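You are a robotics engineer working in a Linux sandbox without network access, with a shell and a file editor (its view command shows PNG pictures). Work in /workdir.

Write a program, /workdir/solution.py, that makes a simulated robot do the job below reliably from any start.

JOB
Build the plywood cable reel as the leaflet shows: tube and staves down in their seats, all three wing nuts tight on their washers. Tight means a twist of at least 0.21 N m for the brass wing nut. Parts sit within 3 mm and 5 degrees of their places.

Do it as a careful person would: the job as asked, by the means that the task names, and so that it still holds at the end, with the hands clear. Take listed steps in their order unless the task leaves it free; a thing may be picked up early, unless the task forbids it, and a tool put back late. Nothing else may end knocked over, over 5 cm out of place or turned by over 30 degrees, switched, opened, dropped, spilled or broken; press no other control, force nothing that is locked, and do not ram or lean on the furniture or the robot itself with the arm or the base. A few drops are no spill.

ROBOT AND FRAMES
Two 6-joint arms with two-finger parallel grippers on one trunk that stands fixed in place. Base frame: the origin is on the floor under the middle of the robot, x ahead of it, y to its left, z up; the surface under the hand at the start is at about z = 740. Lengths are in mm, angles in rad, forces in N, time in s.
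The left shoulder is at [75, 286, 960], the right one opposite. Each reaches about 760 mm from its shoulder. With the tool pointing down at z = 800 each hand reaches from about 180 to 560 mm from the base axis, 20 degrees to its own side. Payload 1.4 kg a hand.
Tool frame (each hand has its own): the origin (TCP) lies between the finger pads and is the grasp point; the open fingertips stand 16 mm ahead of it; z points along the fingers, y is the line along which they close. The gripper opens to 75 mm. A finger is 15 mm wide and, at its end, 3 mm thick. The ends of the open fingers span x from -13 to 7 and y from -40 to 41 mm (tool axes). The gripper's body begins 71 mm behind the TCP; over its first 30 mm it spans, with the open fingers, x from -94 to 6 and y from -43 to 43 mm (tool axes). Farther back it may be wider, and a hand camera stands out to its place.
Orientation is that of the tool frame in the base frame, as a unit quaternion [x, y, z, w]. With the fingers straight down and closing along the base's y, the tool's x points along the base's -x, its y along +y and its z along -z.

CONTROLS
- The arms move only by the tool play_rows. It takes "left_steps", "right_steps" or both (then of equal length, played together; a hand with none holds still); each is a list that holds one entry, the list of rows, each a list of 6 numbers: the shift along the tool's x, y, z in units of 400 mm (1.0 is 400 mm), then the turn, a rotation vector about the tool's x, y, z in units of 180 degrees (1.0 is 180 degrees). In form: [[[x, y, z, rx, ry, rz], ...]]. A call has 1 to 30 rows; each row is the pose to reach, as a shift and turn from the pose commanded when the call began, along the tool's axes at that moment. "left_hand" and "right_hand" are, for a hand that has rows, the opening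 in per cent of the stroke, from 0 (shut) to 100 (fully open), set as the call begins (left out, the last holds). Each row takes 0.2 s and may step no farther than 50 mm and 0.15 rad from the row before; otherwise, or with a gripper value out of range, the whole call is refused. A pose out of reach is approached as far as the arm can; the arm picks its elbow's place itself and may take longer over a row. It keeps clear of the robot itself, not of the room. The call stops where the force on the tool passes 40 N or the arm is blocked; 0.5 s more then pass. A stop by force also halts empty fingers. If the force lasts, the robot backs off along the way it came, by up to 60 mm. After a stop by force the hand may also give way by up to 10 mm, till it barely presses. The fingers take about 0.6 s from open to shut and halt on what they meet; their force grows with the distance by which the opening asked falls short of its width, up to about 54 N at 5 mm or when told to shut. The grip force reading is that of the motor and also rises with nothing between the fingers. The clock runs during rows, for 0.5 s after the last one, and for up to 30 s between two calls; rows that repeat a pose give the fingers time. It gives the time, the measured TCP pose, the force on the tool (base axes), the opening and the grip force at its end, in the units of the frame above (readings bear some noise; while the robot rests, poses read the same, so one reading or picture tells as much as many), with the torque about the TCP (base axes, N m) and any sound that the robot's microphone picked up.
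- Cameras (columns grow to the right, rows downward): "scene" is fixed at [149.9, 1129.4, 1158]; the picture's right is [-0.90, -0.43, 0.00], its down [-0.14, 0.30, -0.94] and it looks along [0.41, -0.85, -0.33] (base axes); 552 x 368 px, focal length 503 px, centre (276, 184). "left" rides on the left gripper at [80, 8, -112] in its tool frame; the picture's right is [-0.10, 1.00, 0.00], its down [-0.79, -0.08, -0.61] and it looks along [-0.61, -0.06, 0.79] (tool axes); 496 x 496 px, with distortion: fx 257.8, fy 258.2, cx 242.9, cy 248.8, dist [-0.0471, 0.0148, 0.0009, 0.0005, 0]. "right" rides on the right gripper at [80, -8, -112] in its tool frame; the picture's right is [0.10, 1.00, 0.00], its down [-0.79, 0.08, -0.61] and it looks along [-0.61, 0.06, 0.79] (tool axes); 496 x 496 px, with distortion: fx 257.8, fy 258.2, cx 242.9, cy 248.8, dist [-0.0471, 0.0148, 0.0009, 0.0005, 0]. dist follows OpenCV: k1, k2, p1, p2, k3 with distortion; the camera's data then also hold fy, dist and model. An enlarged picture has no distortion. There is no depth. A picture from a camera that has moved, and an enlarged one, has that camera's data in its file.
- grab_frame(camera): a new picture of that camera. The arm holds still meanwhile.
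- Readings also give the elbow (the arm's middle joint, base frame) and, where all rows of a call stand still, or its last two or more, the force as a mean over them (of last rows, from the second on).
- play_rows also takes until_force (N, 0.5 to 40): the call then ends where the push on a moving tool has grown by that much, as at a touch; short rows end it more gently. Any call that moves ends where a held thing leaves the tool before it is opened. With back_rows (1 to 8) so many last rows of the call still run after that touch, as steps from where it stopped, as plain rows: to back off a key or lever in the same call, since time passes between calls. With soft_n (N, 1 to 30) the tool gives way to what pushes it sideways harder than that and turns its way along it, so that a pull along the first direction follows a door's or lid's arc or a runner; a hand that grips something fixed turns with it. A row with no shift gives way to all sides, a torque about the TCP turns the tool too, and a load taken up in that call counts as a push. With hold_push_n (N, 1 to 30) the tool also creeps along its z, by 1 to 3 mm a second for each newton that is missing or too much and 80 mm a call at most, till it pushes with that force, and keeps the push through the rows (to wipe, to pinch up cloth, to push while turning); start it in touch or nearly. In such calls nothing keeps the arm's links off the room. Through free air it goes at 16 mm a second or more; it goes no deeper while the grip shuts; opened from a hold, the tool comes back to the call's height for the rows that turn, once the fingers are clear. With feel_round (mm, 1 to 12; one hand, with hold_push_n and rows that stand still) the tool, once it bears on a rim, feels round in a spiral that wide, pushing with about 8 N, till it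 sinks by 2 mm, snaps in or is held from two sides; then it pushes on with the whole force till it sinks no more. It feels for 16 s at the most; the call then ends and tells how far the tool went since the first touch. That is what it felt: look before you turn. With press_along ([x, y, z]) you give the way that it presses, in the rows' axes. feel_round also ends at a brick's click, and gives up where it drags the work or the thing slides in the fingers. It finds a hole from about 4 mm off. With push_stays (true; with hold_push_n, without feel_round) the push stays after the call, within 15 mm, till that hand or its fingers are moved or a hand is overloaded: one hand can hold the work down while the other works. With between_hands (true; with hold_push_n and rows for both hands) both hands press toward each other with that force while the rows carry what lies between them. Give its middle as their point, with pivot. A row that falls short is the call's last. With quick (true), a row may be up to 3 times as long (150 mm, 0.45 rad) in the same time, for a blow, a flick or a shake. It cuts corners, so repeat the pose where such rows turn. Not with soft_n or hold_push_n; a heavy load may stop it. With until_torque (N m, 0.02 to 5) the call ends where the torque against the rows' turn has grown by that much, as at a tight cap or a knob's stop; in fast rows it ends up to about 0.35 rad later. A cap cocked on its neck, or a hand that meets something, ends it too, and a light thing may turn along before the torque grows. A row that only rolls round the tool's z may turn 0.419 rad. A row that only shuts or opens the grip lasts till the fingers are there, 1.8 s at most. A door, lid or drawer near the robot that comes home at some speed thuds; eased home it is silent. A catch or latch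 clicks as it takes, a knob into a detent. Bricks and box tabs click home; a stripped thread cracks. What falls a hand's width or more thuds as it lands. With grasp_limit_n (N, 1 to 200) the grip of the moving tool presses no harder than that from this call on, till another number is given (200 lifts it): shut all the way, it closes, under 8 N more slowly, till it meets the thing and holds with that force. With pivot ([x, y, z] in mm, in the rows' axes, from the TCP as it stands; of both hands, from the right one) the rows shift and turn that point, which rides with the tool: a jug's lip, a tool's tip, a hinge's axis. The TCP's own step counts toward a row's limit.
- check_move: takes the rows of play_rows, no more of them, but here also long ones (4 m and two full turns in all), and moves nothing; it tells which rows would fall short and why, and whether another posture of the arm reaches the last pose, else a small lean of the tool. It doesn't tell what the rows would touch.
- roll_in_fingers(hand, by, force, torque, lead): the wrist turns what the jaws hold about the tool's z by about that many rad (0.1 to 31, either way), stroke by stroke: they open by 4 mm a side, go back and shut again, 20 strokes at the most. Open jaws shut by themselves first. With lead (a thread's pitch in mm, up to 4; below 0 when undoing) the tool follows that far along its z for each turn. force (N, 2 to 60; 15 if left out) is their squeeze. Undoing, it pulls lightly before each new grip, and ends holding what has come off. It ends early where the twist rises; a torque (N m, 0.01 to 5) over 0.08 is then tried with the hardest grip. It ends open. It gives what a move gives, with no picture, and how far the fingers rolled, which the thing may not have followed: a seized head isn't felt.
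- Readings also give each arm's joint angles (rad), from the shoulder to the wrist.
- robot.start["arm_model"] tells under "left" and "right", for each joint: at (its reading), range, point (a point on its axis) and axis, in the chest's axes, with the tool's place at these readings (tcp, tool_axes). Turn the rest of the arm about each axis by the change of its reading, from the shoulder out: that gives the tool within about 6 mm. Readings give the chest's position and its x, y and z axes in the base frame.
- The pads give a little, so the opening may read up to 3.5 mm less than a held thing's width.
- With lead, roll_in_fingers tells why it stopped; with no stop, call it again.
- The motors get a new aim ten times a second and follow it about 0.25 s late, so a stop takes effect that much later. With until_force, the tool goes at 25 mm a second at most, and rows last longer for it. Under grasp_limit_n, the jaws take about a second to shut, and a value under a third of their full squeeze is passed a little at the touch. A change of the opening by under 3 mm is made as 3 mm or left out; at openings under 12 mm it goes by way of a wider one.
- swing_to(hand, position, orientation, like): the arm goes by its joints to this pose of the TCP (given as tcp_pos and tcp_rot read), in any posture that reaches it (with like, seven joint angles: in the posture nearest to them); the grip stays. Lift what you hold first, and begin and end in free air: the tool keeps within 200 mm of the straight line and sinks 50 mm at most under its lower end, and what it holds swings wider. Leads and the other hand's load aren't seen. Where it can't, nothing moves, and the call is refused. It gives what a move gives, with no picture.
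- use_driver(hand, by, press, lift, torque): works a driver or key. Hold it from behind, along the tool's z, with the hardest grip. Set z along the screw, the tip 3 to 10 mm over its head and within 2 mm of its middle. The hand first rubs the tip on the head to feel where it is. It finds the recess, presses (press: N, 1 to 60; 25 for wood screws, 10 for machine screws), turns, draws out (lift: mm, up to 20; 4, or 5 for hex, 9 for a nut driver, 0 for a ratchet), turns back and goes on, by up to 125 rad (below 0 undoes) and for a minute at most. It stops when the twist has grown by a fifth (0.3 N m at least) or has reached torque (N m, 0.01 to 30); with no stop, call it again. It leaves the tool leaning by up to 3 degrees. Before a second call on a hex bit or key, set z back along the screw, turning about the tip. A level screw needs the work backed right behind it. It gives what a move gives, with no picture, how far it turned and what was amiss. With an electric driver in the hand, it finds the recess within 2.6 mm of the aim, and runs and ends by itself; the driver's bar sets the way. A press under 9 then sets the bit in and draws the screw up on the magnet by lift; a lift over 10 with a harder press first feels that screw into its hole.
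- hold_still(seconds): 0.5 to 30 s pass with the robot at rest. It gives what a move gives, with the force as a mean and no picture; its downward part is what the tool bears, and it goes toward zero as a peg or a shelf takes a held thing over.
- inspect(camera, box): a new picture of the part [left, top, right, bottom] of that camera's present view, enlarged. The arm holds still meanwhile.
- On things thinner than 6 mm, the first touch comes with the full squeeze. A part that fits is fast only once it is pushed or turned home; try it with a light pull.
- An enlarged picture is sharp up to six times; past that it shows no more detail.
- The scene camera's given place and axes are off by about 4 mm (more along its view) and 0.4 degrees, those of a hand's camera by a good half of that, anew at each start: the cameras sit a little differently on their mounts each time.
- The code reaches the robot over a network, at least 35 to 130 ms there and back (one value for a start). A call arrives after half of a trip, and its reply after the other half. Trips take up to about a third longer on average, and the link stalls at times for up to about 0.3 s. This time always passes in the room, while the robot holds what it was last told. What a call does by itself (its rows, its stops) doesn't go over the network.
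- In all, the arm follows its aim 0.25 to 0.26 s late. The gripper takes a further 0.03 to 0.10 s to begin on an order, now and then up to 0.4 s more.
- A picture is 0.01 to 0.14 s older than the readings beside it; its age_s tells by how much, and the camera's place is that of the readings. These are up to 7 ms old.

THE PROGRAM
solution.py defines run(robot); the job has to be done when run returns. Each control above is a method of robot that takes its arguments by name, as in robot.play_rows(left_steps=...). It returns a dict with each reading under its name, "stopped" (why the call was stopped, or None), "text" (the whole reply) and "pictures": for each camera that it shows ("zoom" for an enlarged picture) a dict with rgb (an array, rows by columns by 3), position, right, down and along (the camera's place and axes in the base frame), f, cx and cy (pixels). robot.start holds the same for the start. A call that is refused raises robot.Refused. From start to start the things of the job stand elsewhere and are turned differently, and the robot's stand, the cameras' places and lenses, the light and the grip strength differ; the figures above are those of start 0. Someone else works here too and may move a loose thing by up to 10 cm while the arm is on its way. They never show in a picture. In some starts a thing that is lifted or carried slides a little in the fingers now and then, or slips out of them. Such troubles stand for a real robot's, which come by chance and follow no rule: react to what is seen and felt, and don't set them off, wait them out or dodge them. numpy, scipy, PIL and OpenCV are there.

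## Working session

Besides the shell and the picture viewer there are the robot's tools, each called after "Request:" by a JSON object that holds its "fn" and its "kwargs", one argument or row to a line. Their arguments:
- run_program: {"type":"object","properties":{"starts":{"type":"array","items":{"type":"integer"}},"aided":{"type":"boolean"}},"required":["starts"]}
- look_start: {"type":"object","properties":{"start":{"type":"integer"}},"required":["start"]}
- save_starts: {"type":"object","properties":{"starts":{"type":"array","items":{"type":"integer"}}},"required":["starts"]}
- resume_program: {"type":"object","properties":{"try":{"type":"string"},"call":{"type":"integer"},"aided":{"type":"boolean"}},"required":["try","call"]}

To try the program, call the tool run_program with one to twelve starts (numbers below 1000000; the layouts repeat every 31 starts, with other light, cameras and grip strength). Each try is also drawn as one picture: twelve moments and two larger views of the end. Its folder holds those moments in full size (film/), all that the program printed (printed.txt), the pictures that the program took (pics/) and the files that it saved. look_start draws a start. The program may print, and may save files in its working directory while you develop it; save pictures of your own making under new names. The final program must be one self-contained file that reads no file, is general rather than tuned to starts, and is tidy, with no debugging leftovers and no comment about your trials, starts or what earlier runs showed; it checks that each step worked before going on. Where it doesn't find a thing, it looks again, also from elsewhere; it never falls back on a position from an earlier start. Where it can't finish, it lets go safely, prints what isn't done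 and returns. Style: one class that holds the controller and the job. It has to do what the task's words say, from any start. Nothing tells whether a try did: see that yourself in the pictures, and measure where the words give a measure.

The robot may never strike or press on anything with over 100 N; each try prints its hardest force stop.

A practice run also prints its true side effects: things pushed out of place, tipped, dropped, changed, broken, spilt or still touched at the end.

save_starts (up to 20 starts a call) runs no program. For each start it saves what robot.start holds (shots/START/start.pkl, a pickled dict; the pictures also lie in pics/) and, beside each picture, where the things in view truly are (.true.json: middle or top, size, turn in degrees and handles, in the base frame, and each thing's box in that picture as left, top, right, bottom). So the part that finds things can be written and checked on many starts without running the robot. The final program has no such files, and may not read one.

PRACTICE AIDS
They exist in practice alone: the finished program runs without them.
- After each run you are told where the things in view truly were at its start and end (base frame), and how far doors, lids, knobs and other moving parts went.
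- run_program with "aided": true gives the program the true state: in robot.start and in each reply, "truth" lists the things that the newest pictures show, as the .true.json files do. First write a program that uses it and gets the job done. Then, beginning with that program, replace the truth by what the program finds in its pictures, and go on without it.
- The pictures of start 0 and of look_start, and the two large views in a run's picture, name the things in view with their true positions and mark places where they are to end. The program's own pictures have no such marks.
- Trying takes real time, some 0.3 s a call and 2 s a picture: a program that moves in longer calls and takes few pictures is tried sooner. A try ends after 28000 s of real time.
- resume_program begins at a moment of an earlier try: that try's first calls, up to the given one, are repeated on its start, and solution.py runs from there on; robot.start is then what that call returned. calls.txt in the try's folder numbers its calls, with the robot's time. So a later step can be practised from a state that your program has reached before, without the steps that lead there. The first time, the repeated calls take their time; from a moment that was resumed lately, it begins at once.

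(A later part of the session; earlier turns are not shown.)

```bash
cd /workdir; cat src/a_geo.py src/b_shapes.py
```

```text
"""Builds the plywood cable reel: tube, staves, top flange, hub plate, washers and wing nuts.

Lengths are in mm and angles in rad. A pose is a 4 x 4 matrix, a twist is a shift followed by a rotation vector.
"""
import re
from functools import lru_cache
from types import SimpleNamespace

import cv2
import numpy as np
from scipy import ndimage
from scipy.sparse.csgraph import dijkstra
from scipy.spatial import ConvexHull
from scipy.spatial.distance import cdist
from scipy.spatial.transform import Rotation

PI = np.pi
EYE = np.eye(4)
UP = np.array([0.0, 0.0, 1.0])
LEVEL = np.array([1.0, 1.0, 0.0])
THIRDS = np.arange(3) * 2 * PI / 3
TABLE = 740.0


# ---------------------------------------------------------------- rigid motions

def twist(x):
    """The pose, or array of poses, of one twist or an array of twists."""
    x = np.asarray(x, float)
    T = np.zeros(x.shape[:-1] + (4, 4))
    T[..., :3, :3] = Rotation.from_rotvec(x[..., 3:].reshape(-1, 3)).as_matrix().reshape(x.shape[:-1] + (3, 3))
    T[..., :3, 3] = x[..., :3]
    T[..., 3, 3] = 1
    return T


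def untwist(T):
    turn = Rotation.from_matrix(T[..., :3, :3].reshape(-1, 3, 3)).as_rotvec().reshape(T.shape[:-2] + (3,))
    return np.concatenate([T[..., :3, 3], turn], -1)


def shift(x=0.0, y=0.0, z=0.0):
    T = np.tile(EYE, np.broadcast(x, y, z).shape + (1, 1))
    T[..., 0, 3], T[..., 1, 3], T[..., 2, 3] = x, y, z
    return T


def turn(axis, angle):
    """Rotation about the axis "x", "y" or "z"."""
    i, j = {"x": (1, 2), "y": (2, 0), "z": (0, 1)}[axis]
    T = np.tile(EYE, np.shape(angle) + (1, 1))
    T[..., i, i] = T[..., j, j] = np.cos(angle)
    T[..., j, i] = np.sin(angle)
    T[..., i, j] = -T[..., j, i]
    return T


def invert(T):
    inverse = np.zeros_like(T)
    inverse[..., :3, :3] = np.swapaxes(T[..., :3, :3], -1, -2)
    inverse[..., :3, 3:] = -inverse[..., :3, :3] @ T[..., :3, 3:]
    inverse[..., 3, 3] = 1
    return inverse


def carry(T, points):
    """The points (n x 3) as seen from outside the pose or poses T."""
    return points @ np.swapaxes(T[..., :3, :3], -1, -2) + T[..., None, :3, 3]


def spot(T, point):
    return T[..., :3, :3] @ point + T[..., :3, 3]


def adjoint(T):
    R = T[:3, :3]
    return np.block([[R, np.cross(np.eye(3), T[:3, 3]) @ R], [np.zeros((3, 3)), R]])


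def dot(a, b):
    return np.einsum("...i,...i->...", a, b)


def norm(v):
    return np.sqrt(dot(v, v))


def unit(v):
    return v / (norm(v)[..., None] + 1e-12)


def polar(radius, angle, z=0.0):
    return np.stack(np.broadcast_arrays(radius * np.cos(angle), radius * np.sin(angle), z), -1)


def segment_distance(points, start, end):
    share = np.clip(dot(points - start, end - start) / (dot(end - start, end - start) + 1e-9), 0, 1)
    return norm(points - start - share[..., None] * (end - start))


def wrap(angle, period=2 * PI):
    return (angle + period / 2) % period - period / 2


# ---------------------------------------------------------------- the arm
# Joints: base yaw, shoulder, elbow, wrist pitch, wrist yaw, roll; signed so that both arms share one model.

SIDE = {"left": 1, "right": -1}
LOWEST = np.array([-2.0, -1.536, -1.12, -1.536, -1.536, -2.059])
HIGHEST = np.array([2.0, 2.059, 1.483, 1.536, 1.536, 2.059])
STIFFNESS = np.array([80.0, 80.0, 80.0, 10.0, 10.0, 10.0])
JOINT_AXES = "zyyyzx"
LINKS = [shift(), shift(20), shift(0, 0, 264), shift(245, 0, 60), shift(74), shift()]
FLANGE_TO_TOOL = shift(166.3, 0, -44) @ turn("y", PI / 2)
LINK_MASSES = [0.15, 1.3, 1.0, 0.45, 0.4, 0.6]
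LINK_CENTRES = np.array([[0, 0, -10], [0, 0, 132], [125, 0, 53], [55, 0, 16], [1, 0, 0], [71, 0, -4.0]])


def arm_frames(q):
    """The poses of the six links and of the tool over the arm's base."""
    frames, T = [], EYE
    for i in range(6):
        T = T @ LINKS[i] @ turn(JOINT_AXES[i], q[..., i])
        frames.append(T)
    return frames + [T @ FLANGE_TO_TOOL]


def arm_screws(q):
    """The twist of the tool, in its own axes, for a unit turn of each joint (6 x 6)."""
    frames = arm_frames(q)
    seen = invert(frames[6]) @ np.array(frames[:6])
    axes = np.array([T[:3, "xyz".index(a)] for T, a in zip(seen, JOINT_AXES)])
    return np.vstack([np.cross(seen[:, :3, 3], axes).T, axes.T])


def arm_joints(T):
    """The joints that put the tool at T over the arm's base; NaN out of reach."""
    wrist = T[..., :3, 3] - 166.3 * T[..., :3, 2] - 44 * T[..., :3, 0]
    base = np.arctan2(wrist[..., 1], wrist[..., 0])
    T = turn("z", -base) @ T
    yaw = np.arcsin(np.clip(T[..., 1, 2], -1, 1))
    pitch = wrap(np.arctan2(-T[..., 2, 2], T[..., 0, 2]) - PI / 3) + PI / 3
    out = np.hypot(wrist[..., 0], wrist[..., 1]) - 20 - 74 * np.cos(pitch)
    height = wrist[..., 2] + 74 * np.sin(pitch)
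    span = np.hypot(out, height)
    cosine = (264 ** 2 + span ** 2 - 245 ** 2 - 60 ** 2) / (2 * 264 * span)
    shoulder = np.arctan2(out, height) - np.arccos(np.where(np.abs(cosine) < 1, cosine, np.nan))
    forearm = np.arctan2(264 * np.cos(shoulder) - height, out - 264 * np.sin(shoulder)) + np.arctan2(60, 245)
    T = turn("z", -yaw) @ turn("y", -pitch) @ T
    roll = np.arctan2(T[..., 1, 0], -T[..., 2, 0])
    return np.stack([base, shoulder, wrap(forearm - shoulder), wrap(pitch - forearm), yaw, roll], -1)


def subdivided(start, end, pace):
    """The fewest even rows from one set of joints to another that keep within pace times a row's limits."""
    for count in range(1, 200):
        rows = np.linspace(start, end, count + 1)
        tools = arm_frames(rows)[6]
        steps = untwist(invert(tools[:-1]) @ tools[1:])
        if max(norm(steps[:, :3]).max() / 48, norm(steps[:, 3:]).max() / 0.146) < pace:
            break
    return rows[1:]


def joint_slack(q):
    """How far the nearest joint is from its end; negative out of reach."""
    return np.nan_to_num(np.minimum(q - LOWEST, HIGHEST - q).min(-1), nan=-1.0)


def weight_torques(q, mass=0.0, centre=np.zeros(3)):
    """The joint torques (N m) that the arm's own weight exerts, and those of a mass at a point of the tool."""
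    frames = arm_frames(q)
    places = [spot(T, c) for T, c in zip(frames, LINK_CENTRES)]
    load = spot(frames[6], centre)
    own, carried = [], []
    for i, name in enumerate(JOINT_AXES):
        origin, lever = frames[i][..., :3, 3], np.cross(frames[i][..., :3, "xyz".index(name)], UP) * 9.81e-3
        own.append(sum(m * dot(p - origin, lever) for m, p in zip(LINK_MASSES[i:], places[i:])))
        carried.append(mass * dot(load - origin, lever))
    return np.stack(own, -1), np.stack(carried, -1)


def pointing(position, heading, lean=0.0, roll=0.0):
    """The tool pointing down, leaning outward in the direction heading, and rolled about its own z."""
    return shift(*position) @ turn("z", heading) @ turn("y", PI - lean) @ turn("z", roll)


# ---------------------------------------------------------------- solids
# A solid has a signed distance, convex parts that cover it, and edge samples: rows of place, tangent and the normals
# of the two faces.
# A shape's edges have a fifth row, with the widths of those faces.

def ring(inner, outer, low, high, at=(0, 0, 0), heading=0.0, half=PI, cut=None):
    """An upright disc, ring or sector of a ring; with cut, a "blind" or "through" one taken out of what came before it."""
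    frame = shift(*at) @ turn("z", heading)
    bottom, top = low - 30 * (cut == "through"), high + 30 * bool(cut)

    def distance(p):
        x, y = p[..., 0] - at[0], p[..., 1] - at[1]
        radius = np.hypot(x, y)
        side = np.maximum(radius - outer, inner - radius) if inner else radius - outer
        if half < PI:
            along, across = x * frame[0, 0] + y * frame[1, 0], np.abs(y * frame[0, 0] - x * frame[1, 0])
            side = np.maximum(side, across * np.cos(half) - along * np.sin(half))
        end = np.maximum(bottom - p[..., 2], p[..., 2] - top)
        return np.minimum(np.maximum(side, end), 0) + np.hypot(np.maximum(side, 0), np.maximum(end, 0))

    def edges(step):
        rows, outward = [], -1 if cut else 1
        for radius, sign in ((outer, outward), (inner, -outward))[:2 if inner else 1]:
            count = max(16, int(2 * half * radius / step))
            for angle in half * ((2 * np.arange(count) + 1) / count - 1):
                out, along = polar(1, angle), polar(1, angle + PI / 2)
                rows += [(radius * out + z * UP, along, sign * out, cap * UP) for z, cap in ((low, -1), (high, 1))]
        if not cut:
            count = max(12, int(2 * half * outer / 5))
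            for angle in half * ((2 * np.arange(count) + 1) / count - 1):
                rows += line(polar(outer, angle, low), polar(outer, angle, high),
                             polar(1, angle - half / count), polar(1, angle + half / count), 1.5 * step)
        for end in (-1, 1) if half < PI and not cut else ():
            face, out = polar(1, end * (half + PI / 2)), polar(1, end * half)
            for radius, sign in ((outer, 1), (inner, -1)):
                rows += line(radius * out + low * UP, radius * out + high * UP, face, sign * out, step)
            for z, cap in ((low, -1), (high, 1)):
                rows += line(inner * out + z * UP, outer * out + z * UP, face, cap * UP, min(step, 2.5))
        rows = np.array(rows) @ frame[:3, :3].T
        rows[:, 0] += at
        return rows

    count = 4 if half < PI else 1
    parts = [polar(np.array([inner, outer])[:, None, None], heading + np.linspace(-half, half, 25)[i:i + 24 // count + 1, None],
                   np.array([low, high])).reshape(-1, 3) + at for i in range(0, 24, 24 // count)]
    return SimpleNamespace(distance=distance, edges=edges, cut=cut, parts=parts)


def block(corners):
    """The convex hull of the corners."""
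    corners = np.array(corners, float)
    hull = ConvexHull(corners)
    planes = np.unique(hull.equations.round(5), axis=0)

    def edges(step):
        rows = []
        for i, (simplex, neighbours) in enumerate(zip(hull.simplices, hull.neighbors)):
            for k, j in enumerate(neighbours):
                a, b = hull.equations[[i, j], :3]
                if i < j and a @ b < 0.999:
                    rows += line(*corners[np.delete(simplex, k)], a, b, step)
        return np.array(rows)

    return SimpleNamespace(distance=lambda p: (p @ planes[:, :3].T + planes[:, 3]).max(-1), edges=edges, cut=None,
                           parts=[corners])


def box(xs, ys, zs):
    return block([(x, y, z) for x in xs for y in ys for z in zs])


def line(start, end, normal_a, normal_b, step):
    count = max(1, round(norm(end - start) / step))
    return [(start + (end - start) * (i + 0.5) / count, unit(end - start), normal_a, normal_b) for i in range(count)]


def make_shape(solids, step, grasps, colour=None, period=2 * PI, mass=0.0, tilts=(0,)):
    """Joins solids into the model of a thing, with its true edges and some points inside it.

    It looks the same after a turn by the period (0: by any angle), and can rest on a floor at each of the tilts (degrees).
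    """
    def distance(p):
        result = solids[0].distance(p)
        for solid in solids[1:]:
            result = np.maximum(result, -solid.distance(p)) if solid.cut else np.minimum(result, solid.distance(p))
        return result

    edges = np.vstack([solid.edges(step) for solid in solids])
    place, _, a, b = edges.transpose(1, 0, 2)
    edges = edges[(distance(place + 0.5 * a) > 0.2) & (distance(place + 0.5 * b) > 0.2)
                  & (distance(place - 0.5 * (a + b)) < 0)]
    place, _, a, b = edges.transpose(1, 0, 2)
    depths = np.arange(0.5, 30, 0.5)[:, None, None]
    widths = [np.cumprod(distance(place - 0.3 * own - depths * other) < 0, 0).sum(0) * 0.5 for own, other in ((a, b), (b, a))]
    edges = np.concatenate([edges, np.c_[widths[0], widths[1], np.zeros(len(edges))][:, None]], 1)
    low, high = place.min(0), place.max(0)
    samples = np.random.default_rng(0).uniform(low - 16, high + 16, (60000, 3))
    depth = distance(samples)
    inside, around = samples[depth < 0], samples[(depth > 7) & (depth < 16)]
    centre = inside.mean(0)
    rests = [shift(*-spot(attitude, centre)[:2], -carry(attitude, place)[:, 2].min()) @ attitude
             for attitude in turn("y", np.radians(tilts))]
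    return SimpleNamespace(distance=distance, edges=edges, low=low, high=high, inside=inside[:60], around=around[:200],
                           parts=[part for solid in solids if not solid.cut for part in solid.parts],
                           centre=centre, radius=norm(place - centre).max(), outline=thin(place, 1.5 * step),
                           grasps=grasps, colour=colour, period=period, mass=mass, rests=rests)


def thin(points, spacing):
    return points[np.unique(np.floor(points / spacing), axis=0, return_index=True)[1]]


# ---------------------------------------------------------------- the parts

PLY = 12.0
GROOVE = 6.0
ROD_TOP = 147.0
HUB_PLATE = 2.0
BOARD = 8.0
RIB = 8.0
FINGERTIP = 16.0
HEADINGS = np.arange(24) * PI / 12
# At this lean the wrist's middle stands right over the grasp, so it keeps its place while a nut is turned.
NUT_LEAN = 0.26
ROD_PLACES = polar(48.0, THIRDS + PI / 3)
WOOD, BLUE, BRASS, STEEL, BARE = range(5)
TINTS = np.array([[1, 0, -0.5], [-1, 0, 1], [0.5, 0.5, -0.8], [0.2, 0.2, 0.6]])


def pinch(point, heading, lean, width, spare, cost=0.0, by_tips=False, floor=False, rest=EYE, final=True):
    """A grasp in a thing's frame, given for one of its rests. The point is the TCP, or by_tips the fingertips.

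    With floor the fingertips stand on a surface there. Without a width, the thing turns as it likes in the jaws. The jaws
    come wider by spare; where that is negative, they hold by spreading in a hole.
    """
    pose = pointing(point, heading, lean)
    if by_tips or floor:
        x = 5 * np.sin(1.6 * lean)
        pose = shift(z=6 * abs(np.sin(lean)) - x * np.sin(lean)) @ pose @ shift(-x, 0, -FINGERTIP)
    return SimpleNamespace(pose=invert(rest) @ pose, up=rest[2, :3], width=width, opening=(width or 0) + spare, cost=cost,
                           shut=width + 12 if spare < 0 else 0, floor=floor, final=final, held=invert(pose) @ rest)


def drive_holes():
    return [ring(0, 12.65, -PLY, 0, at, cut="through") for at in polar(105.0, THIRDS)]


def reel_shape():
    """The bottom flange with its rods; the origin is the middle of its upper face."""
    solids = [ring(0, 134, -PLY, 0), *drive_holes(), ring(62.85, 75.05, -GROOVE, 0, cut="blind"),
              ring(0, 17.2, -GROOVE, 0, cut="blind"), ring(0, 13.3, -PLY, -GROOVE, cut="through")]
    solids += [ring(0, 2.8, 0, ROD_TOP - 22, at) for at in ROD_PLACES]
    grasps = [pinch(rod + 75 * UP, heading, lean, 5.6, 24) for rod in ROD_PLACES for heading in HEADINGS
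              for lean in (0.6, 0.8, 1.0)]
    grasps += [pinch(rod + 137 * UP, heading, lean, 5.6, 14, by_tips=True, final=False) for rod in ROD_PLACES
               for heading in HEADINGS for lean in (0.3, 0.6, 0.9)]
    return make_shape(solids, 6.0, grasps, WOOD, 2 * PI / 3, 0.55)


def flange_shape():
    """What shows of either flange when other parts stand on it."""
    return make_shape([ring(0, 134, -PLY, 0), *drive_holes()], 6.0, [], WOOD, 2 * PI / 3)


def rod_shape():
    """The threaded end of a rod; the origin is its tip."""
    solids = [block([*polar(3.0, HEADINGS, -22.0), *polar(3.0, HEADINGS, -1.2), *polar(1.85, HEADINGS)])]
    return make_shape(solids, 1.2, [], STEEL, 0)


def top_shape():
    solids = [ring(0, 134, -PLY, 0), *drive_holes(), ring(0, 16.45, -PLY, 0, cut="through")]
    solids += [ring(0, 3.6, -PLY, 0, at, cut="through") for at in ROD_PLACES]
    grasps = [pinch(polar(7.8 * lean - 4.4, heading, -10.0), heading, lean, 23.5, -19, 4 * abs(lean - 0.35), by_tips=True)
              for heading in HEADINGS for lean in (0.2, 0.35, 0.5, 0.65, 0.8)]
    return make_shape(solids, 6.0, grasps, WOOD, 2 * PI / 3, 0.45)


def stave_shape():
    """The origin is on the drum's axis, at the stave's foot. Grasps from which the camera sees that foot cost less."""
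    grasps = [pinch(polar(68.5, angle, 115 + 3 * max(lean, 0)), angle + side * PI / 2, lean, 11.5, 18,
                    abs(lean - 0.2) + 12 * max(-lean, 0) + 2.5 * max(-side * angle, 0))
              for angle in np.linspace(-0.8, 0.8, 9) for side in (-1, 1) for lean in np.arange(-0.5, 1.3, 0.25)]
    grasps += [pinch(polar(68.7, -0.9 * side, 113), side * (PI / 2 - 0.85), lean, 11, 18, 3.0)
               for side in (-1, 1) for lean in (0.75, 1.0, 1.2, 1.4, 1.57)]
    grasps += [pinch(polar(68.7, -0.9 * side, 63), side * (PI / 2 - 0.85), lean, 11, 18, 3.0, final=False)
               for side in (-1, 1) for lean in np.arange(0.75, 2.4, 0.27)]
    for side, lean in [(-1, 0), (-1, 0.5), (1, 0), (1, 0.5)]:
        # With its hollow down a stave can be reached only by one end and from a little above; it squares up in the jaws.
        grasps.append(pinch(polar(68.5, 0, 118), side * PI / 2, lean, 11.5, 22, 12.0, final=False))
        grasps[-1].pose = shift(68.5, 0, 124) @ turn("y", 0.27) @ shift(-68.5, 0, -124) @ grasps[-1].pose
    return make_shape([ring(64, 74, 0, 126, half=np.radians(57.8))], 5.0, grasps, WOOD, 2 * PI, 0.1, (0, 90, -90))


def tube_shape():
    grasps = [pinch(120 * UP, heading, lean, 32, 20, abs(lean - 0.2) + 6 * max(-lean, 0)) for heading in HEADINGS
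              for lean in (-0.5, -0.25, 0, 0.25, 0.5, 0.75, 1.0, 1.2, 1.4, 1.57)]
    grasps += [pinch(polar(depth, heading, 68), heading, PI / 2 + lean, 32, spare, cost, by_tips=True, final=False)
               for depth, spare, cost in ((6, 14, 2.0), (3, 11, 10.0)) for heading in HEADINGS
               for lean in (-0.6, -0.3, 0, 0.3, 0.6, 0.85)]
    return make_shape([ring(12.6, 16, 0, 136)], 4.0, grasps, STEEL, 0, 0.06, (0, 90))


def hub_shape():
    solids = [ring(0, 62, 0, HUB_PLATE), ring(0, 17, HUB_PLATE, 16), ring(0, 13.3, 0, 16, cut="through")]
    solids += [ring(0, 3.5, 0, HUB_PLATE, at, cut="through") for at in ROD_PLACES]
    grasps = [pinch(HUB_PLATE * UP, heading, lean, 34, 16, abs(lean - 0.2), floor=True) for heading in HEADINGS
              for lean in (-0.4, -0.2, 0, 0.2, 0.4, 0.6, 0.75, 0.85)]
    grasps += [pinch(polar(-3, heading, 7), heading, 0.95, 34, 16, 4.0, by_tips=True) for heading in HEADINGS]
    return make_shape(solids, 4.0, grasps, BLUE, 2 * PI / 3, 0.1)


def washer_shape():
    grasps = [pinch(-RIB * UP, heading, lean, 22, 14, 2 * abs(lean - 0.25), floor=True) for heading in HEADINGS
              for lean in (-0.2, 0, 0.2, 0.4, 0.6, 0.75)]
    grasps += [pinch(0 * UP, heading, lean, 22, 14, 20 + 10 * lean, floor=True) for heading in HEADINGS
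               for lean in (0, 0.3, 0.6, 0.8)]
    grasps += [pinch(0 * UP, heading, lean, None, 40, 35, floor=True, final=False) for heading in HEADINGS for lean in (0.2, 0.6)]
    return make_shape([ring(3.3, 11.5, 0, 2)], 1.8, grasps, STEEL, 0, 0.006)


def nut_shape():
    """The origin is the middle of the bearing face; the wings reach along y."""
    wing = [(6.8, 1.7), (13, 4.9), (16.5, 13.9), (14, 18), (9, 17), (4.9, 8.2)]
    solids = [block([*polar(7, HEADINGS), *polar(5.9, HEADINGS, 8)]), ring(0, 3.3, 0, 8, cut="through")]
    solids += [block([(x, side * y, z) for y, z in wing for x in (-1.5, 1.5)]) for side in (-1, 1)]
    shape = make_shape(solids, 1.3, [], BRASS, 2 * PI, 0.012, (113, 0, 161))
    shape.grasps = [pinch(polar(-1.7, heading), heading, NUT_LEAN, 13.5, 18, floor=True) for heading in (PI / 2, -PI / 2)]
    for rest in shape.rests:
        shape.grasps += [pinch(spot(rest, 14 * UP) * LEVEL, heading, lean, 33, 14, 1.0, floor=True, rest=rest, final=False)
                         for heading in (0, PI) for lean in (0, 0.12) if rest is not shape.rests[1]]
        shape.grasps += [pinch(spot(rest, (8 + 6 * across) * UP) * LEVEL, heading, lean, None, 50, 10 + 5 * across,
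                               floor=True, rest=rest, final=False)
                         for heading, across in zip(HEADINGS, np.cos(HEADINGS) ** 2) for lean in (-0.2, 0.05, 0.3, 0.55, 0.8)]
    return shape


def board_shape():
    """The hardware board, with a margin."""
    return make_shape([box((-67.5, 67.5), (-67.5, 67.5), (0, BOARD))], 6.0, [])


def ribs_shape():
    """The three ribs on the board that bear the washers, with a margin."""
    solids = [box((16, 54), (y - 6, y + 6), (0, BOARD + RIB - 0.5)) for y in (-44, 0, 44)]
    return make_shape(solids, 6.0, [])


def looks_round(shape, pose):
    return shape.period < PI and pose[2, 2] > 0.7


def nearest_rest(shape, pose):
    return max(shape.rests, key=lambda rest: rest[2, :3] @ pose[2, :3])


def standing(shape, pose, rest, floor):
    """The pose nearest to the given one in which the shape lies in this rest on a level floor."""
    R = pose[:3, :3] @ rest[:3, :3].T
    yaw = np.arctan2(R[1, 0] - R[0, 1], R[0, 0] + R[1, 1])
    return shift(*spot(pose, shape.centre)[:2], floor) @ turn("z", yaw) @ rest


def kind_of(name):
    return name.split()[0]


# ---------------------------------------------------------------- the gripper

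FINGER_SECTIONS = [(16, -5.6, 3), (5, -16, 5), (-11, -31, 8.5), (-25, -44, 14), (-38, -58, 19), (-51, -94, 26),
                   (-71, -94, 26)]
ARM_BALLS = [(1, (0, 0, z), 48) for z in (60, 130, 200, 264)] + [(2, (x, 0, 50), 42) for x in (50, 100, 150, 200, 245)]
ARM_BALLS += [(3, (30, 0, 10), 40), (3, (74, 0, 42), 36), (4, (0, 0, 0), 38), (5, (40, 0, 0), 36), (5, (72, 0, 0), 42)]


def gripper_pieces(opening):
    """The corners of the convex pieces of the gripper, in the tool's frame."""
    pieces = []
    for side in (-1, 1):
        rims = [[(x, side * (opening / 2 + y), z) for x in (6, back) for y in (0, thickness)]
                for z, back, thickness in FINGER_SECTIONS]
        pieces += [np.array(a + b) for a, b in zip(rims, rims[1:])]
    for xs, ys, zs in (((-94, 6), (-44, 44), (-86, -71)), ((-73, -15), (-29, 29), (-170, -86))):
        pieces.append(np.array([(x, y, z) for x in xs for y in ys for z in zs], float))
    return pieces


@lru_cache(maxsize=None)
def gripper_balls(hand, opening):
    """Balls (x, y, z, radius) that cover the gripper and its camera; they are small near the fingertips."""
    balls = []
    depths, backs, thicknesses = np.array(FINGER_SECTIONS)[::-1].T
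    for z in (16, 12, 7, 1, -6, -14, -23, -33, -44, -56, -67):
        back, thickness = np.interp(z, depths, backs), np.interp(z, depths, thicknesses)
        radius = thickness / 2
        count = int((6 - back - thickness) / max(4.0, 0.8 * thickness)) + 2
        for x in np.linspace(6 - radius, back + radius, count):
            balls += [(x, side * (opening / 2 + radius), min(z, FINGERTIP - radius), radius) for side in (-1, 1)]
    balls += [(x, y, -79, 14) for x in np.linspace(-82, -6, 5) for y in (-33, -11, 11, 33)]
    balls += [(x, 8 * SIDE[hand], -118, 9) for x in (0, 18, 36, 54)] + [(82, 8 * SIDE[hand], -118, 16)]
    return np.array(balls)
```

```bash
cd /workdir; cat src/c_vision.py src/d_estimate.py
```

```text
# ---------------------------------------------------------------- pictures

def make_view(camera, picture):
    """An undistorted picture with its pinhole model."""
    rgb, f, centre = picture["rgb"], picture["f"], np.array([picture["cx"], picture["cy"]])
    if "dist" in picture:
        lens = np.array([[f, 0, centre[0]], [0, picture["fy"], centre[1]], [0, 0, 1]])
        square = lens * [[1, 1, 1], [1, f / lens[1, 1], 1], [1, 1, 1]]
        rgb = cv2.undistort(rgb, lens, np.array(picture["dist"], float), None, square)
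    return SimpleNamespace(camera=camera, rgb=rgb, f=f, centre=centre, size=np.array(rgb.shape[1::-1]),
                           smooth=cv2.GaussianBlur(rgb.astype(np.float32), (0, 0), 0.7), chamfer=None, colours=None)


def stated_pose(picture):
    T = shift(*picture["position"])
    T[:3, :3] = Rotation.from_matrix(np.array([picture["right"], picture["down"], picture["along"]]).T).as_matrix()
    return T


def project(view, points):
    return points[..., :2] / np.maximum(points[..., 2:], 5.0) * view.f + view.centre


def pixel_at(view, pixels):
    """Rows and columns of the pixels, and whether each shows the room rather than the robot or nothing."""
    inside = ((pixels > 2) & (pixels < view.size - 3)).all(-1)
    column, row = np.moveaxis(np.clip(pixels + 0.5, 0, view.size - 1).astype(np.int32), -1, 0)
    return row, column, inside & ~view.hidden[row, column]


def colour_maps(view):
    """For each pixel, how much it looks like wood, blue paint, brass, steel and the bare table."""
    if view.colours is None:
        rgb = view.smooth / view.white
        hue, saturation, value = cv2.split(cv2.cvtColor(rgb.astype(np.float32) + 0.02, cv2.COLOR_RGB2HSV))

        def ramp(x, none, full):
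            return np.clip((x - none) / (full - none), 0, 1)

        view.colours = np.array([
            ramp(hue, 8, 18) * ramp(hue, 48, 42) * ramp(saturation, 0.18, 0.3) * ramp(value, 0.3, 0.5),
            ramp(hue, 190, 203) * ramp(hue, 245, 232) * ramp(saturation, 0.22, 0.36),
            ramp(hue, 36, 43) * ramp(hue, 80, 68) * ramp(saturation, 0.14, 0.3) * ramp(value, 0.3, 0.5),
            ramp(saturation, 0.24, 0.15) * ramp(value, 1.1, 1.3) * (1 - 0.5 * ramp(value, 1.8, 2.2)),
            ramp(saturation, 0.24, 0.15) * ramp(value, 1.5, 1.3) * ramp(value, 0.45, 0.6)])
    return view.colours


def blacked_out(view):
    """The pixels of any large black area, as where the robot's own body stands close before a camera."""
    black = ndimage.binary_opening((view.smooth / view.white).max(-1) < 0.15, iterations=4).astype(np.uint8)
    mask = np.zeros_like(black)
    for border in cv2.findContours(black, cv2.RETR_EXTERNAL, cv2.CHAIN_APPROX_SIMPLE)[0]:
        if cv2.contourArea(border) > 0.1 * black.size:
            cv2.fillConvexPoly(mask, cv2.convexHull(border), 1)
    return cv2.dilate(mask, np.ones((17, 17), np.uint8)) > 0


def chamfer_maps(view):
    """For each of eight directions, the distance from every pixel to the nearest edge of about that direction."""
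    if view.chamfer is None:
        dx, dy = (cv2.Sobel(view.smooth, cv2.CV_32F, i, 1 - i) for i in (1, 0))
        size = dx * dx + dy * dy
        strongest = size.argmax(-1)[..., None]
        dx, dy, size = (np.take_along_axis(a, strongest, -1)[..., 0] for a in (dx, dy, size))
        floor = max(14.0, 2.5 * np.sqrt(np.median(size)))
        edge = cv2.Canny(dx.astype(np.int16), dy.astype(np.int16), floor, 2 * floor, L2gradient=True) > 0
        direction = np.arctan2(dx, -dy) * 8 / PI
        view.chamfer = np.array([
            cv2.distanceTransform((~edge | (np.abs(wrap(direction - k, 8)) > 1.0)).astype(np.uint8), cv2.DIST_L2, 3)
            for k in range(8)])
    return view.chamfer


def facing(edges, eyes):
    """Which edges would show from eyes (in the shape's frame) if nothing stood before them."""
    place, _, a, b, _ = edges.transpose(1, 0, 2)
    sees_a, sees_b = eyes @ a.T > dot(a, place), eyes @ b.T > dot(b, place)
    return np.where(dot(a, b) < 0.8, sees_a | sees_b, sees_a ^ sees_b)


def distinct(view, edges, pose):
    """Which edges are not the faint lower edge of a side that shows as a mere line."""
    place, _, a, b, widths = edges.transpose(1, 0, 2)
    sight = invert(pose)[:3, 3] - place
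    strips = widths[:, :2] * np.c_[dot(sight, a), dot(sight, b)] * view.f / dot(sight, sight)[:, None]
    lower = np.minimum(a @ pose[:3, :3].T @ view.up, b @ pose[:3, :3].T @ view.up) < -0.7
    return ~lower | (strips.max(1) > np.maximum(4.0, 2.2 * view.f / norm(sight)))


def sliver(view, fit, aspect=0.063):
    """Whether the edges in sight lie along one line, which could be any line in the picture."""
    spreads = np.linalg.eigvalsh(np.cov(project(view, carry(fit.pose, fit.edges[:, 0])).T)) if len(fit.edges) > 3 else [1, 1]
    return spreads[0] < aspect ** 2 * spreads[1]


def unblocked(starts, eye, shape):
    """Which straight lines from starts to eye (in the shape's frame) pass the shape by."""
    ray = eye - starts + 1e-9
    crossings = (np.array([shape.low, shape.high])[:, None] - starts) / ray
    enter, leave = np.maximum(crossings.min(0).max(1), 0), np.minimum(crossings.max(0).min(1), 1)
    near = leave > enter
    free = np.ones(len(starts), bool)
    if near.any():
        share = enter[near, None] + (leave - enter)[near, None] * np.linspace(0.02, 1, 48) ** 1.5
        free[near] = shape.distance(starts[near, None] + share[..., None] * ray[near, None]).min(1) > -0.1
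    return free


def match(view, shape, edges, poses, tolerance):
    """How well the shape at each of the poses (in the camera's frame) explains the picture, and how much of it shows."""
    places = carry(poses, edges[:, 0])
    pixels = project(view, places)
    run = project(view, places + 0.1 * edges[:, 1] @ np.swapaxes(poses[:, :3, :3], 1, 2)) - pixels
    direction = np.rint(np.arctan2(run[..., 1], run[..., 0]) * 8 / PI).astype(int) % 8
    row, column, shown = pixel_at(view, pixels)
    front = facing(edges, invert(poses)[:, :3, 3])
    reach = np.maximum(1.3, tolerance * view.f / np.maximum(places[..., 2], 20))
    close = 1 / (1 + (chamfer_maps(view)[direction, row, column] / reach) ** 2)
    seen = (front & shown).sum(1)
    score = (close * (front & shown)).sum(1) / (seen + 2)
    if shape.colour is not None:
        row, column, shown = pixel_at(view, project(view, carry(poses, shape.inside)))
        score *= 0.4 + 0.6 * (colour_maps(view)[shape.colour, row, column] * shown).sum(1) / (shown.sum(1) + 0.5)
    return score, seen / (front.sum(1) + 1e-9)


def colour_share(view, shape, pose, edges):
    """How much of what lies just inside the edges has the shape's colour."""
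    if shape.colour is None:
        return 1.0
    depth = np.minimum(edges[:, 4, :2] / 2, 3.0)
    inner = edges[:, 0] - edges[:, 2] * depth[:, 1:] - edges[:, 3] * depth[:, :1]
    row, column, _ = pixel_at(view, project(view, carry(pose, inner)))
    maps = colour_maps(view)[:, row, column]
    return np.mean(1 - maps[:STEEL].max(0) if shape.colour == STEEL else maps[shape.colour])


def anneal(score, shape, spread, finest, rng, count=400):
    """Searches the twists of the shape within the covariance spread for the one that scores best."""
    root = np.linalg.cholesky(spread + 1e-12 * np.eye(6))
    sample = shape.outline[::max(1, len(shape.outline) // 40)]
    turning = np.cross(sample[:, None], np.eye(3)).transpose(0, 2, 1)
    motion = np.concatenate([np.broadcast_to(np.eye(3), turning.shape), turning], 2) @ root
    sizes, axes = np.linalg.eigh(np.einsum("nij,nik->jk", motion, motion) / len(sample))
    sizes, root = np.sqrt(np.maximum(sizes, 1e-12)), root @ axes
    tolerance = max(finest, sizes.max() / 2.5)
    trials = rng.normal(size=(2 * count, 6))
    trials[0] = 0
    while True:
        scores = score(trials @ root.T, tolerance)
        order = np.argsort(0.004 * dot(trials, trials) - scores)
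        if tolerance < 0.7 * finest:
            return root @ trials[order[0]], scores[order[0]]
        best = trials[order[:count // 10]]
        trials = best[(rng.random(count) ** 2 * len(best)).astype(int)]
        trials = np.vstack([best, trials + rng.normal(size=trials.shape) * np.minimum(0.5, 0.6 * tolerance / sizes)])
        tolerance *= 0.72


def edge_offsets(view, shape, edges, pose, reach):
    """Looks for each edge along its normal. Gives the pixels off, their slope for a twist, and which were found."""
    place, tangent, a, b, _ = edges.transpose(1, 0, 2)
    R, eye = pose[:3, :3], invert(pose)[:3, 3]
    points = carry(pose, place)
    pixels = project(view, points)
    along = unit(project(view, points + 0.01 * tangent @ R.T) - pixels)
    across = along[:, ::-1] * [1, -1]
    sees_a, sees_b = dot(eye - place, a) > 0, dot(eye - place, b) > 0
    higher = (a - b) @ R.T @ view.up
    own_a = np.where(sees_a & sees_b, higher > 0, sees_a)
    inward = -np.where(own_a[:, None], b, a)
    across *= np.sign(dot(project(view, points + 0.01 * inward @ R.T) - pixels, across) + 1e-15)[:, None]
    steps = np.arange(-np.ceil(reach) - 1, np.ceil(reach) + 1.1, 0.5)
    grid = (pixels[:, None] + steps[:, None] * across[:, None]).astype(np.float32)
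    profile = sum(cv2.remap(view.smooth, *np.moveaxis(grid + np.float32(k * along[:, None]), -1, 0), cv2.INTER_LINEAR,
                            borderMode=cv2.BORDER_REPLICATE) for k in (-1, 0, 1)) / 3
    rise = profile[:, 2:] - profile[:, :-2]
    steps, strength = steps[1:-1], norm(rise)
    weight = np.sqrt(strength) * np.exp(-0.5 * (steps / (0.6 * reach)) ** 2)
    if shape.colour is not None:
        signed = (sees_a ^ sees_b) | (np.abs(higher) > 0.5)
        weight *= np.where(signed[:, None] & (rise @ TINTS[shape.colour] < 0), 0.4, 1.0)
    peak = (strength[:, 1:-1] >= strength[:, :-2]) & (strength[:, 1:-1] > strength[:, 2:]) & (strength[:, 1:-1] > 5)
    index, each = (weight[:, 1:-1] * peak).argmax(1) + 1, np.arange(len(edges))
    before, top, after = (strength[each, index + k] for k in (-1, 0, 1))
    offsets = steps[index] + 0.25 * (before - after) / np.minimum(before - 2 * top + after, -1e-6)
    pull = np.c_[across, -dot(across, points[:, :2]) / points[:, 2]] * (view.f / points[:, 2:]) @ R
    return offsets, np.c_[pull, np.cross(place, pull)], peak.any(1)


def fit_edges(view, shape, edges, pose, spread, start, reach):
    """The twist from pose that lays the edges on those of the picture, its information, and the share that fits."""
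    prior, estimate = np.linalg.inv(spread), start
    grain = np.hypot(0.5, 0.12 * view.f / norm(spot(pose, shape.centre)))
    for reach in np.geomspace(max(reach, 3 * grain), 3 * grain, 4):
        offsets, slope, found = edge_offsets(view, shape, edges, pose @ twist(estimate), reach)
        known, step = untwist(invert(pose @ twist(estimate)) @ pose), np.zeros(6)
        for scale in (reach / 2, reach / 3, reach / 4):
            miss = offsets - slope @ step
            weight = found / (1 + (miss / scale) ** 2) ** 2 / grain ** 2 / max(1.0, np.sqrt(len(edges) / 12))
            information = slope.T @ (slope * weight[:, None])
            step = np.linalg.solve(information + prior, slope.T @ (weight * offsets) + prior @ known)
        estimate = untwist(twist(estimate) @ twist(step))
    return estimate, information, found & (np.abs(offsets - slope @ step) < 1.6 * grain)


# ---------------------------------------------------------------- the controller and the job

class Trouble(Exception):
    """A step did not work."""


# Besides, a fit or a plan may break down on degenerate figures.
MISHAPS = Trouble, ValueError, IndexError

# A joint truly stands at its reading plus six terms: offset, flex under weight, gain, backlash against the motor,
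# backlash against weight, and a rest that changes as the arm moves.
JOINT_ERROR_SPREAD = np.array([[30, 30, 35, 40, 40, 60], [0.1, 3, 4, 6, 6, 6], [10] * 6, [2, 1.5, 1.5, 1.5, 1.5, 1.5],
                               [0.1, 3, 2, 2, 2, 2], [1.0, 1.0, 1.2, 1.5, 1.5, 1.5]]) / 1000
MIDDLE_JOINTS = np.array([0, 0.4, 0.2, 0.7, 0, 0])
# Per joint, the lead of the command: bias, friction, friction per N m of weight, share of the load's pull.
LAG_GUESS = np.array([[0, 0.005, 0, 1], [-0.004, 0.003, 0.0021, 0.9], [-0.004, 0.008, 0.0015, 0.9],
                      [0, 0.009, 0.008, 0.9], [0, 0.008, 0, 1], [0, 0.010, 0, 1]])
LAG_SPREAD = np.array([[0.003, 0.002, 0.0003, 0.25]] * 6)
PLAY = 0.002
PULSE_GAIN = np.array([0.4, 0.55, 0.6, 0.4, 0.35, 0.4])
PULSE_NOISE = np.array([0.0012, 0.0025, 0.0025, 0.0008, 0.0008, 0.0008])
JOINT_SETS = np.array([[number >> j & 1 for j in range(6)] for number in range(1, 64)], float)
PICTURE_NOISE = np.array([0.1, 0.1, 0.1, 0.001, 0.001, 0.001])
# Heading, radius, height, lean and roll of the tool.
SURVEY_STATIONS = {
    "left": [(-0.75, 300, 1000, 0.1, 0.2), (-0.6, 420, 1020, 0.42, -0.2), (-0.25, 350, 1020, 0.25, 0.0),
             (0.0, 430, 1010, 0.45, 0.25), (0.5, 360, 1020, 0.3, -0.3), (0.1, 260, 1000, 0.05, 0.0)],
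    "right": [(0.0, 260, 1000, 0.05, 0.0), (-0.1, 430, 1010, 0.45, -0.25), (0.25, 350, 1020, 0.25, 0.0),
              (0.4, 430, 1010, 0.45, 0.2), (0.85, 420, 1020, 0.45, 0.0), (0.7, 300, 1000, 0.1, -0.2)]}
MAP_STEP = 4.0
MAP_AXES = np.arange(150, 830, MAP_STEP), np.arange(-620, 860, MAP_STEP)
OTHER = {"left": "right", "right": "left"}
JOINT_LEVERS = np.array([400, 400, 350, 240, 200, 120])
PARK_HEADINGS = np.array([0.6, 0.9, 0.3, 1.15])
PLATFORM_FRONT = 125.0
TRUNK_CORNER = np.array([86.0, 95.0])
# The front and top of the space round the platform that the robot's own guard keeps the arms out of.
GUARD_CORNER = np.array([174.0, 858.0])
REST_HEIGHT = 25.0
TRANSIT_GAP = 25.0
HOVER = 50.0
POISE = 6.0
SWEEP = 160.0
FARTHEST_ROD = 420.0
REGRASP_COST = 8.0
FULL_GRIP, NUT_GRIP = 200, 30
# A nut's thread, its height over the rod's tip when it meets the washer, and the twist (N m) for each rad beyond that.
PITCH = 1.0
NUT_HOME = -11.0
NUT_STIFFNESS = 0.5
TIGHT = 0.41
WING_CLEARANCE = 41.0
# Per kind: the height of the seat over the reel, how far above it the part first meets its guide, how closely it has to
# be aimed there (level, tilt, yaw), and the way in (outward, upward), which ends where the part is let go.
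SEATINGS = {kind: SimpleNamespace(height=height, guide=guide, aim=aim, entry=entry)
            for kind, height, guide, aim, entry in [
                ("tube", -GROOVE, GROOVE, (0.5, 0.025, 1.0), [(0, 45), (0, 22), (0, 0)]),
                ("stave", -GROOVE, GROOVE, (0.5, 0.025, 0.01), [(25, 35), (0, 22), (0, 0)]),
                ("top", 132, 27, (0.6, 0.015, 0.012), [(0, 60), (0, 43), (0, 0)]),
                ("hub", 132, 15, (0.5, 0.02, 0.012), [(0, 48), (0, 30), (0, 0)]),
                ("washer", 134, 13, (0.7, 0.1, 1.0), [(0, 45), (0, 28), (0, RIB)]),
                ("nut", 136, 11, (0.7, 0.03, 0.1), [(0, 42), (0, 25), (0, 2)])]}
PARTS = ["reel", "top", "stave 0", "stave 1", "stave 2", "hub", "tube", "washer 0", "washer 1", "washer 2", "nut 0", "nut 1",
         "nut 2"]
KINDS = {"reel": reel_shape, "top": top_shape, "stave": stave_shape, "hub": hub_shape, "tube": tube_shape,
         "washer": washer_shape, "board": board_shape, "ribs": ribs_shape, "nut": nut_shape, "rod": rod_shape,
         "flange": flange_shape}


def map_cells(places):
    return tuple(np.clip(np.rint((places[..., i] - axis[0]) / MAP_STEP).astype(int), 0, len(axis) - 1)
                 for i, axis in enumerate(MAP_AXES))


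def strain(q):
    """The cost of coming near the end of a joint, or near the straight elbow, where small moves can't be controlled."""
    return 4 * np.clip(1 - joint_slack(q) / 0.3, 0, 1) ** 2 + 40 * np.fmax(-0.62 - q[..., 2], 0) ** 2


class ReelBuilder:
    """Keeps one joint estimate of the arms' errors and the things' poses, and builds the reel with it."""

    def __init__(self, robot):
        self.robot = robot
        self.rng = np.random.default_rng(0)
        self.shapes = {kind: make() for kind, make in KINDS.items()}
        self.covariance = np.zeros((0, 0))
        self.nodes, self.things, self.arms, self.lenses, self.whites = {}, {}, {}, {}, {}
        self.kept, self.stationed = None, False
        self.inland = self.off_rest = self.off_back = np.full([len(axis) for axis in MAP_AXES], 100.0)
        for hand, side in SIDE.items():
            self.anchor(hand + " base", None, shift(60, 300 * side, 960), [5, 5, 4, 0.01, 0.014, 0.005])
            q, base = self.joint_reading(robot.start, hand), shift(60, 300 * side, 960)
            mount = invert(base @ arm_frames(q)[6]) @ stated_pose(robot.start["pictures"][hand])
            self.anchor(hand + " camera", hand, mount, [1.5, 1.5, 1.5, 0.003, 0.003, 0.003])
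            self.arms[hand] = SimpleNamespace(
                base=base, mount=mount, pictures=1, q=q, command=q, way=np.zeros(6), extra=np.zeros((6, 2)),
                held=None, way_out=[], clear=75, opening=robot.start[hand + "_opening"], errors=np.zeros((6, 6)),
                at=self.extend(36), lag=LAG_GUESS.copy(), lag_spread=np.array([np.diag(row ** 2) for row in LAG_SPREAD]))
            self.covariance[self.arms[hand].at, self.arms[hand].at] = np.diag(JOINT_ERROR_SPREAD.ravel() ** 2)
        self.anchor("scene camera", None, stated_pose(robot.start["pictures"]["scene"]), [3, 3, 6, 0.005, 0.005, 0.005])
        for camera, picture in robot.start["pictures"].items():
            self.lenses[camera] = make_view(camera, picture)

    # ------------------------------------------------------------ the estimate

    def extend(self, count):
        self.covariance = np.pad(self.covariance, (0, count))
        return slice(len(self.covariance) - count, len(self.covariance))

    def anchor(self, name, parent, pose, spread):
        """Starts the estimate of a pose over its parent afresh; spread is a covariance or six deviations."""
        at = self.nodes[name].at if name in self.nodes else self.extend(6)
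        self.nodes[name] = SimpleNamespace(parent=parent, pose=pose, at=at)
        self.covariance[at] = self.covariance[:, at] = 0
        self.covariance[at, at] = spread if np.ndim(spread) == 2 else np.diag(np.square(spread))

    def loosen(self, name, spread):
        at = self.nodes[name].at
        self.covariance[at, at] += spread

    def error_terms(self, hand, q):
        arm = self.arms[hand]
        torque = sum(weight_torques(q, *self.load(hand)))
        return np.stack(np.broadcast_arrays(1.0, torque, q - MIDDLE_JOINTS, arm.way, np.tanh(torque / 0.05), 1.0), -2)

    def true_joints(self, hand, q):
        return q + (self.error_terms(hand, q) * self.arms[hand].errors).sum(-2)

    def load(self, hand):
        """The mass in the hand, and its place in the tool's frame."""
        name = self.arms[hand].held
        if name is None:
            return 0.0, np.zeros(3)
        return self.things[name].shape.mass, spot(self.nodes[name].pose, self.things[name].shape.centre)

    def linearised(self, name):
        """The pose of a hand, camera or thing in the room, and how its twist follows the estimate's errors."""
        if name is None:
            return EYE, np.zeros((6, len(self.covariance)))
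        if name in SIDE:
            arm = self.arms[name]
            terms = self.error_terms(name, arm.q)
            q = arm.q + (terms * arm.errors).sum(0)
            parent, own, at = name + " base", arm_frames(q)[6], arm.at
            effect = (arm_screws(q)[:, None] * terms).reshape(6, 36)
        else:
            node = self.nodes[name]
            parent, own, at, effect = node.parent, node.pose, node.at, np.eye(6)
        pose, slope = self.linearised(parent)
        slope = adjoint(invert(own)) @ slope
        slope[:, at] += effect
        return pose @ own, slope

    def pose(self, name):
        if name is None:
            return EYE
        if name in SIDE:
            return self.nodes[name + " base"].pose @ arm_frames(self.true_joints(name, self.arms[name].q))[6]
        return self.pose(self.nodes[name].parent) @ self.nodes[name].pose

    def centre(self, name):
        return spot(self.pose(name), self.things[name].shape.centre)

    def relative(self, name, frame):
        (pose, slope), (frame_pose, frame_slope) = self.linearised(name), self.linearised(frame)
        pose = invert(frame_pose) @ pose
        return pose, slope - adjoint(invert(pose)) @ frame_slope

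    def reparent(self, name, parent):
        """Lets the thing ride with another parent from now on."""
        pose, slope = self.relative(name, parent)
        node = self.nodes[name]
        node.parent, node.pose = parent, pose
        self.covariance[node.at] = slope @ self.covariance
        self.covariance[:, node.at] = self.covariance @ slope.T

    def absorb(self, name, frame, measured, information):
        """Corrects the estimate by a measured pose of a thing in a frame."""
        noise = np.diag(PICTURE_NOISE ** 2)
        information = information @ np.linalg.inv(np.eye(6) + noise @ information)
        applied = np.zeros(len(self.covariance))
        for _ in range(3):
            pose, slope = self.relative(name, frame)
            lever = self.covariance @ slope.T
            gain = lever @ np.linalg.solve(np.eye(6) + information @ slope @ lever, information)
            step = gain @ (untwist(invert(pose) @ measured) + slope @ applied) - applied
            applied += step
            for node in self.nodes.values():
                node.pose = node.pose @ twist(step[node.at])
            for arm in self.arms.values():
                arm.errors += step[arm.at].reshape(6, 6)
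        self.covariance -= gain @ lever.T
        self.covariance = (self.covariance + self.covariance.T) / 2

    def set_joints(self, hand, q):
        """Notes new joint readings; the farther a joint has turned, the less is known of its unexplained error."""
        arm = self.arms[hand]
        moved = np.abs(q - arm.q)
        keep = np.exp(-(moved + 0.3 * moved.max()) / 0.4 - 0.03 * np.minimum(moved / 0.003, 1))
        at = np.arange(arm.at.stop - 6, arm.at.stop)
        self.covariance[at] *= keep[:, None]
        self.covariance[:, at] *= keep
        self.covariance[at, at] += (1 - keep ** 2) * JOINT_ERROR_SPREAD[5] ** 2
        arm.errors[5] *= keep
        arm.q = q

    @staticmethod
    def joint_reading(reply, hand):
        side = SIDE[hand]
        q = (np.delete(reply[hand + "_joint angles"], 2) - np.array([0, 0, PI / 2, 0, PI / 2, 0])) * [-side, 1, 1, 1, side, -side]
        tool = shift(60, 300 * side, 960) @ arm_frames(q)[6]
        slope = tool[:3, :3] @ arm_screws(q)[:3]
        return q + slope.T @ np.linalg.solve(slope @ slope.T + 350.0 ** 2 * np.eye(3) / 4, reply[hand + "_tcp_pos"] - tool[:3, 3])
```

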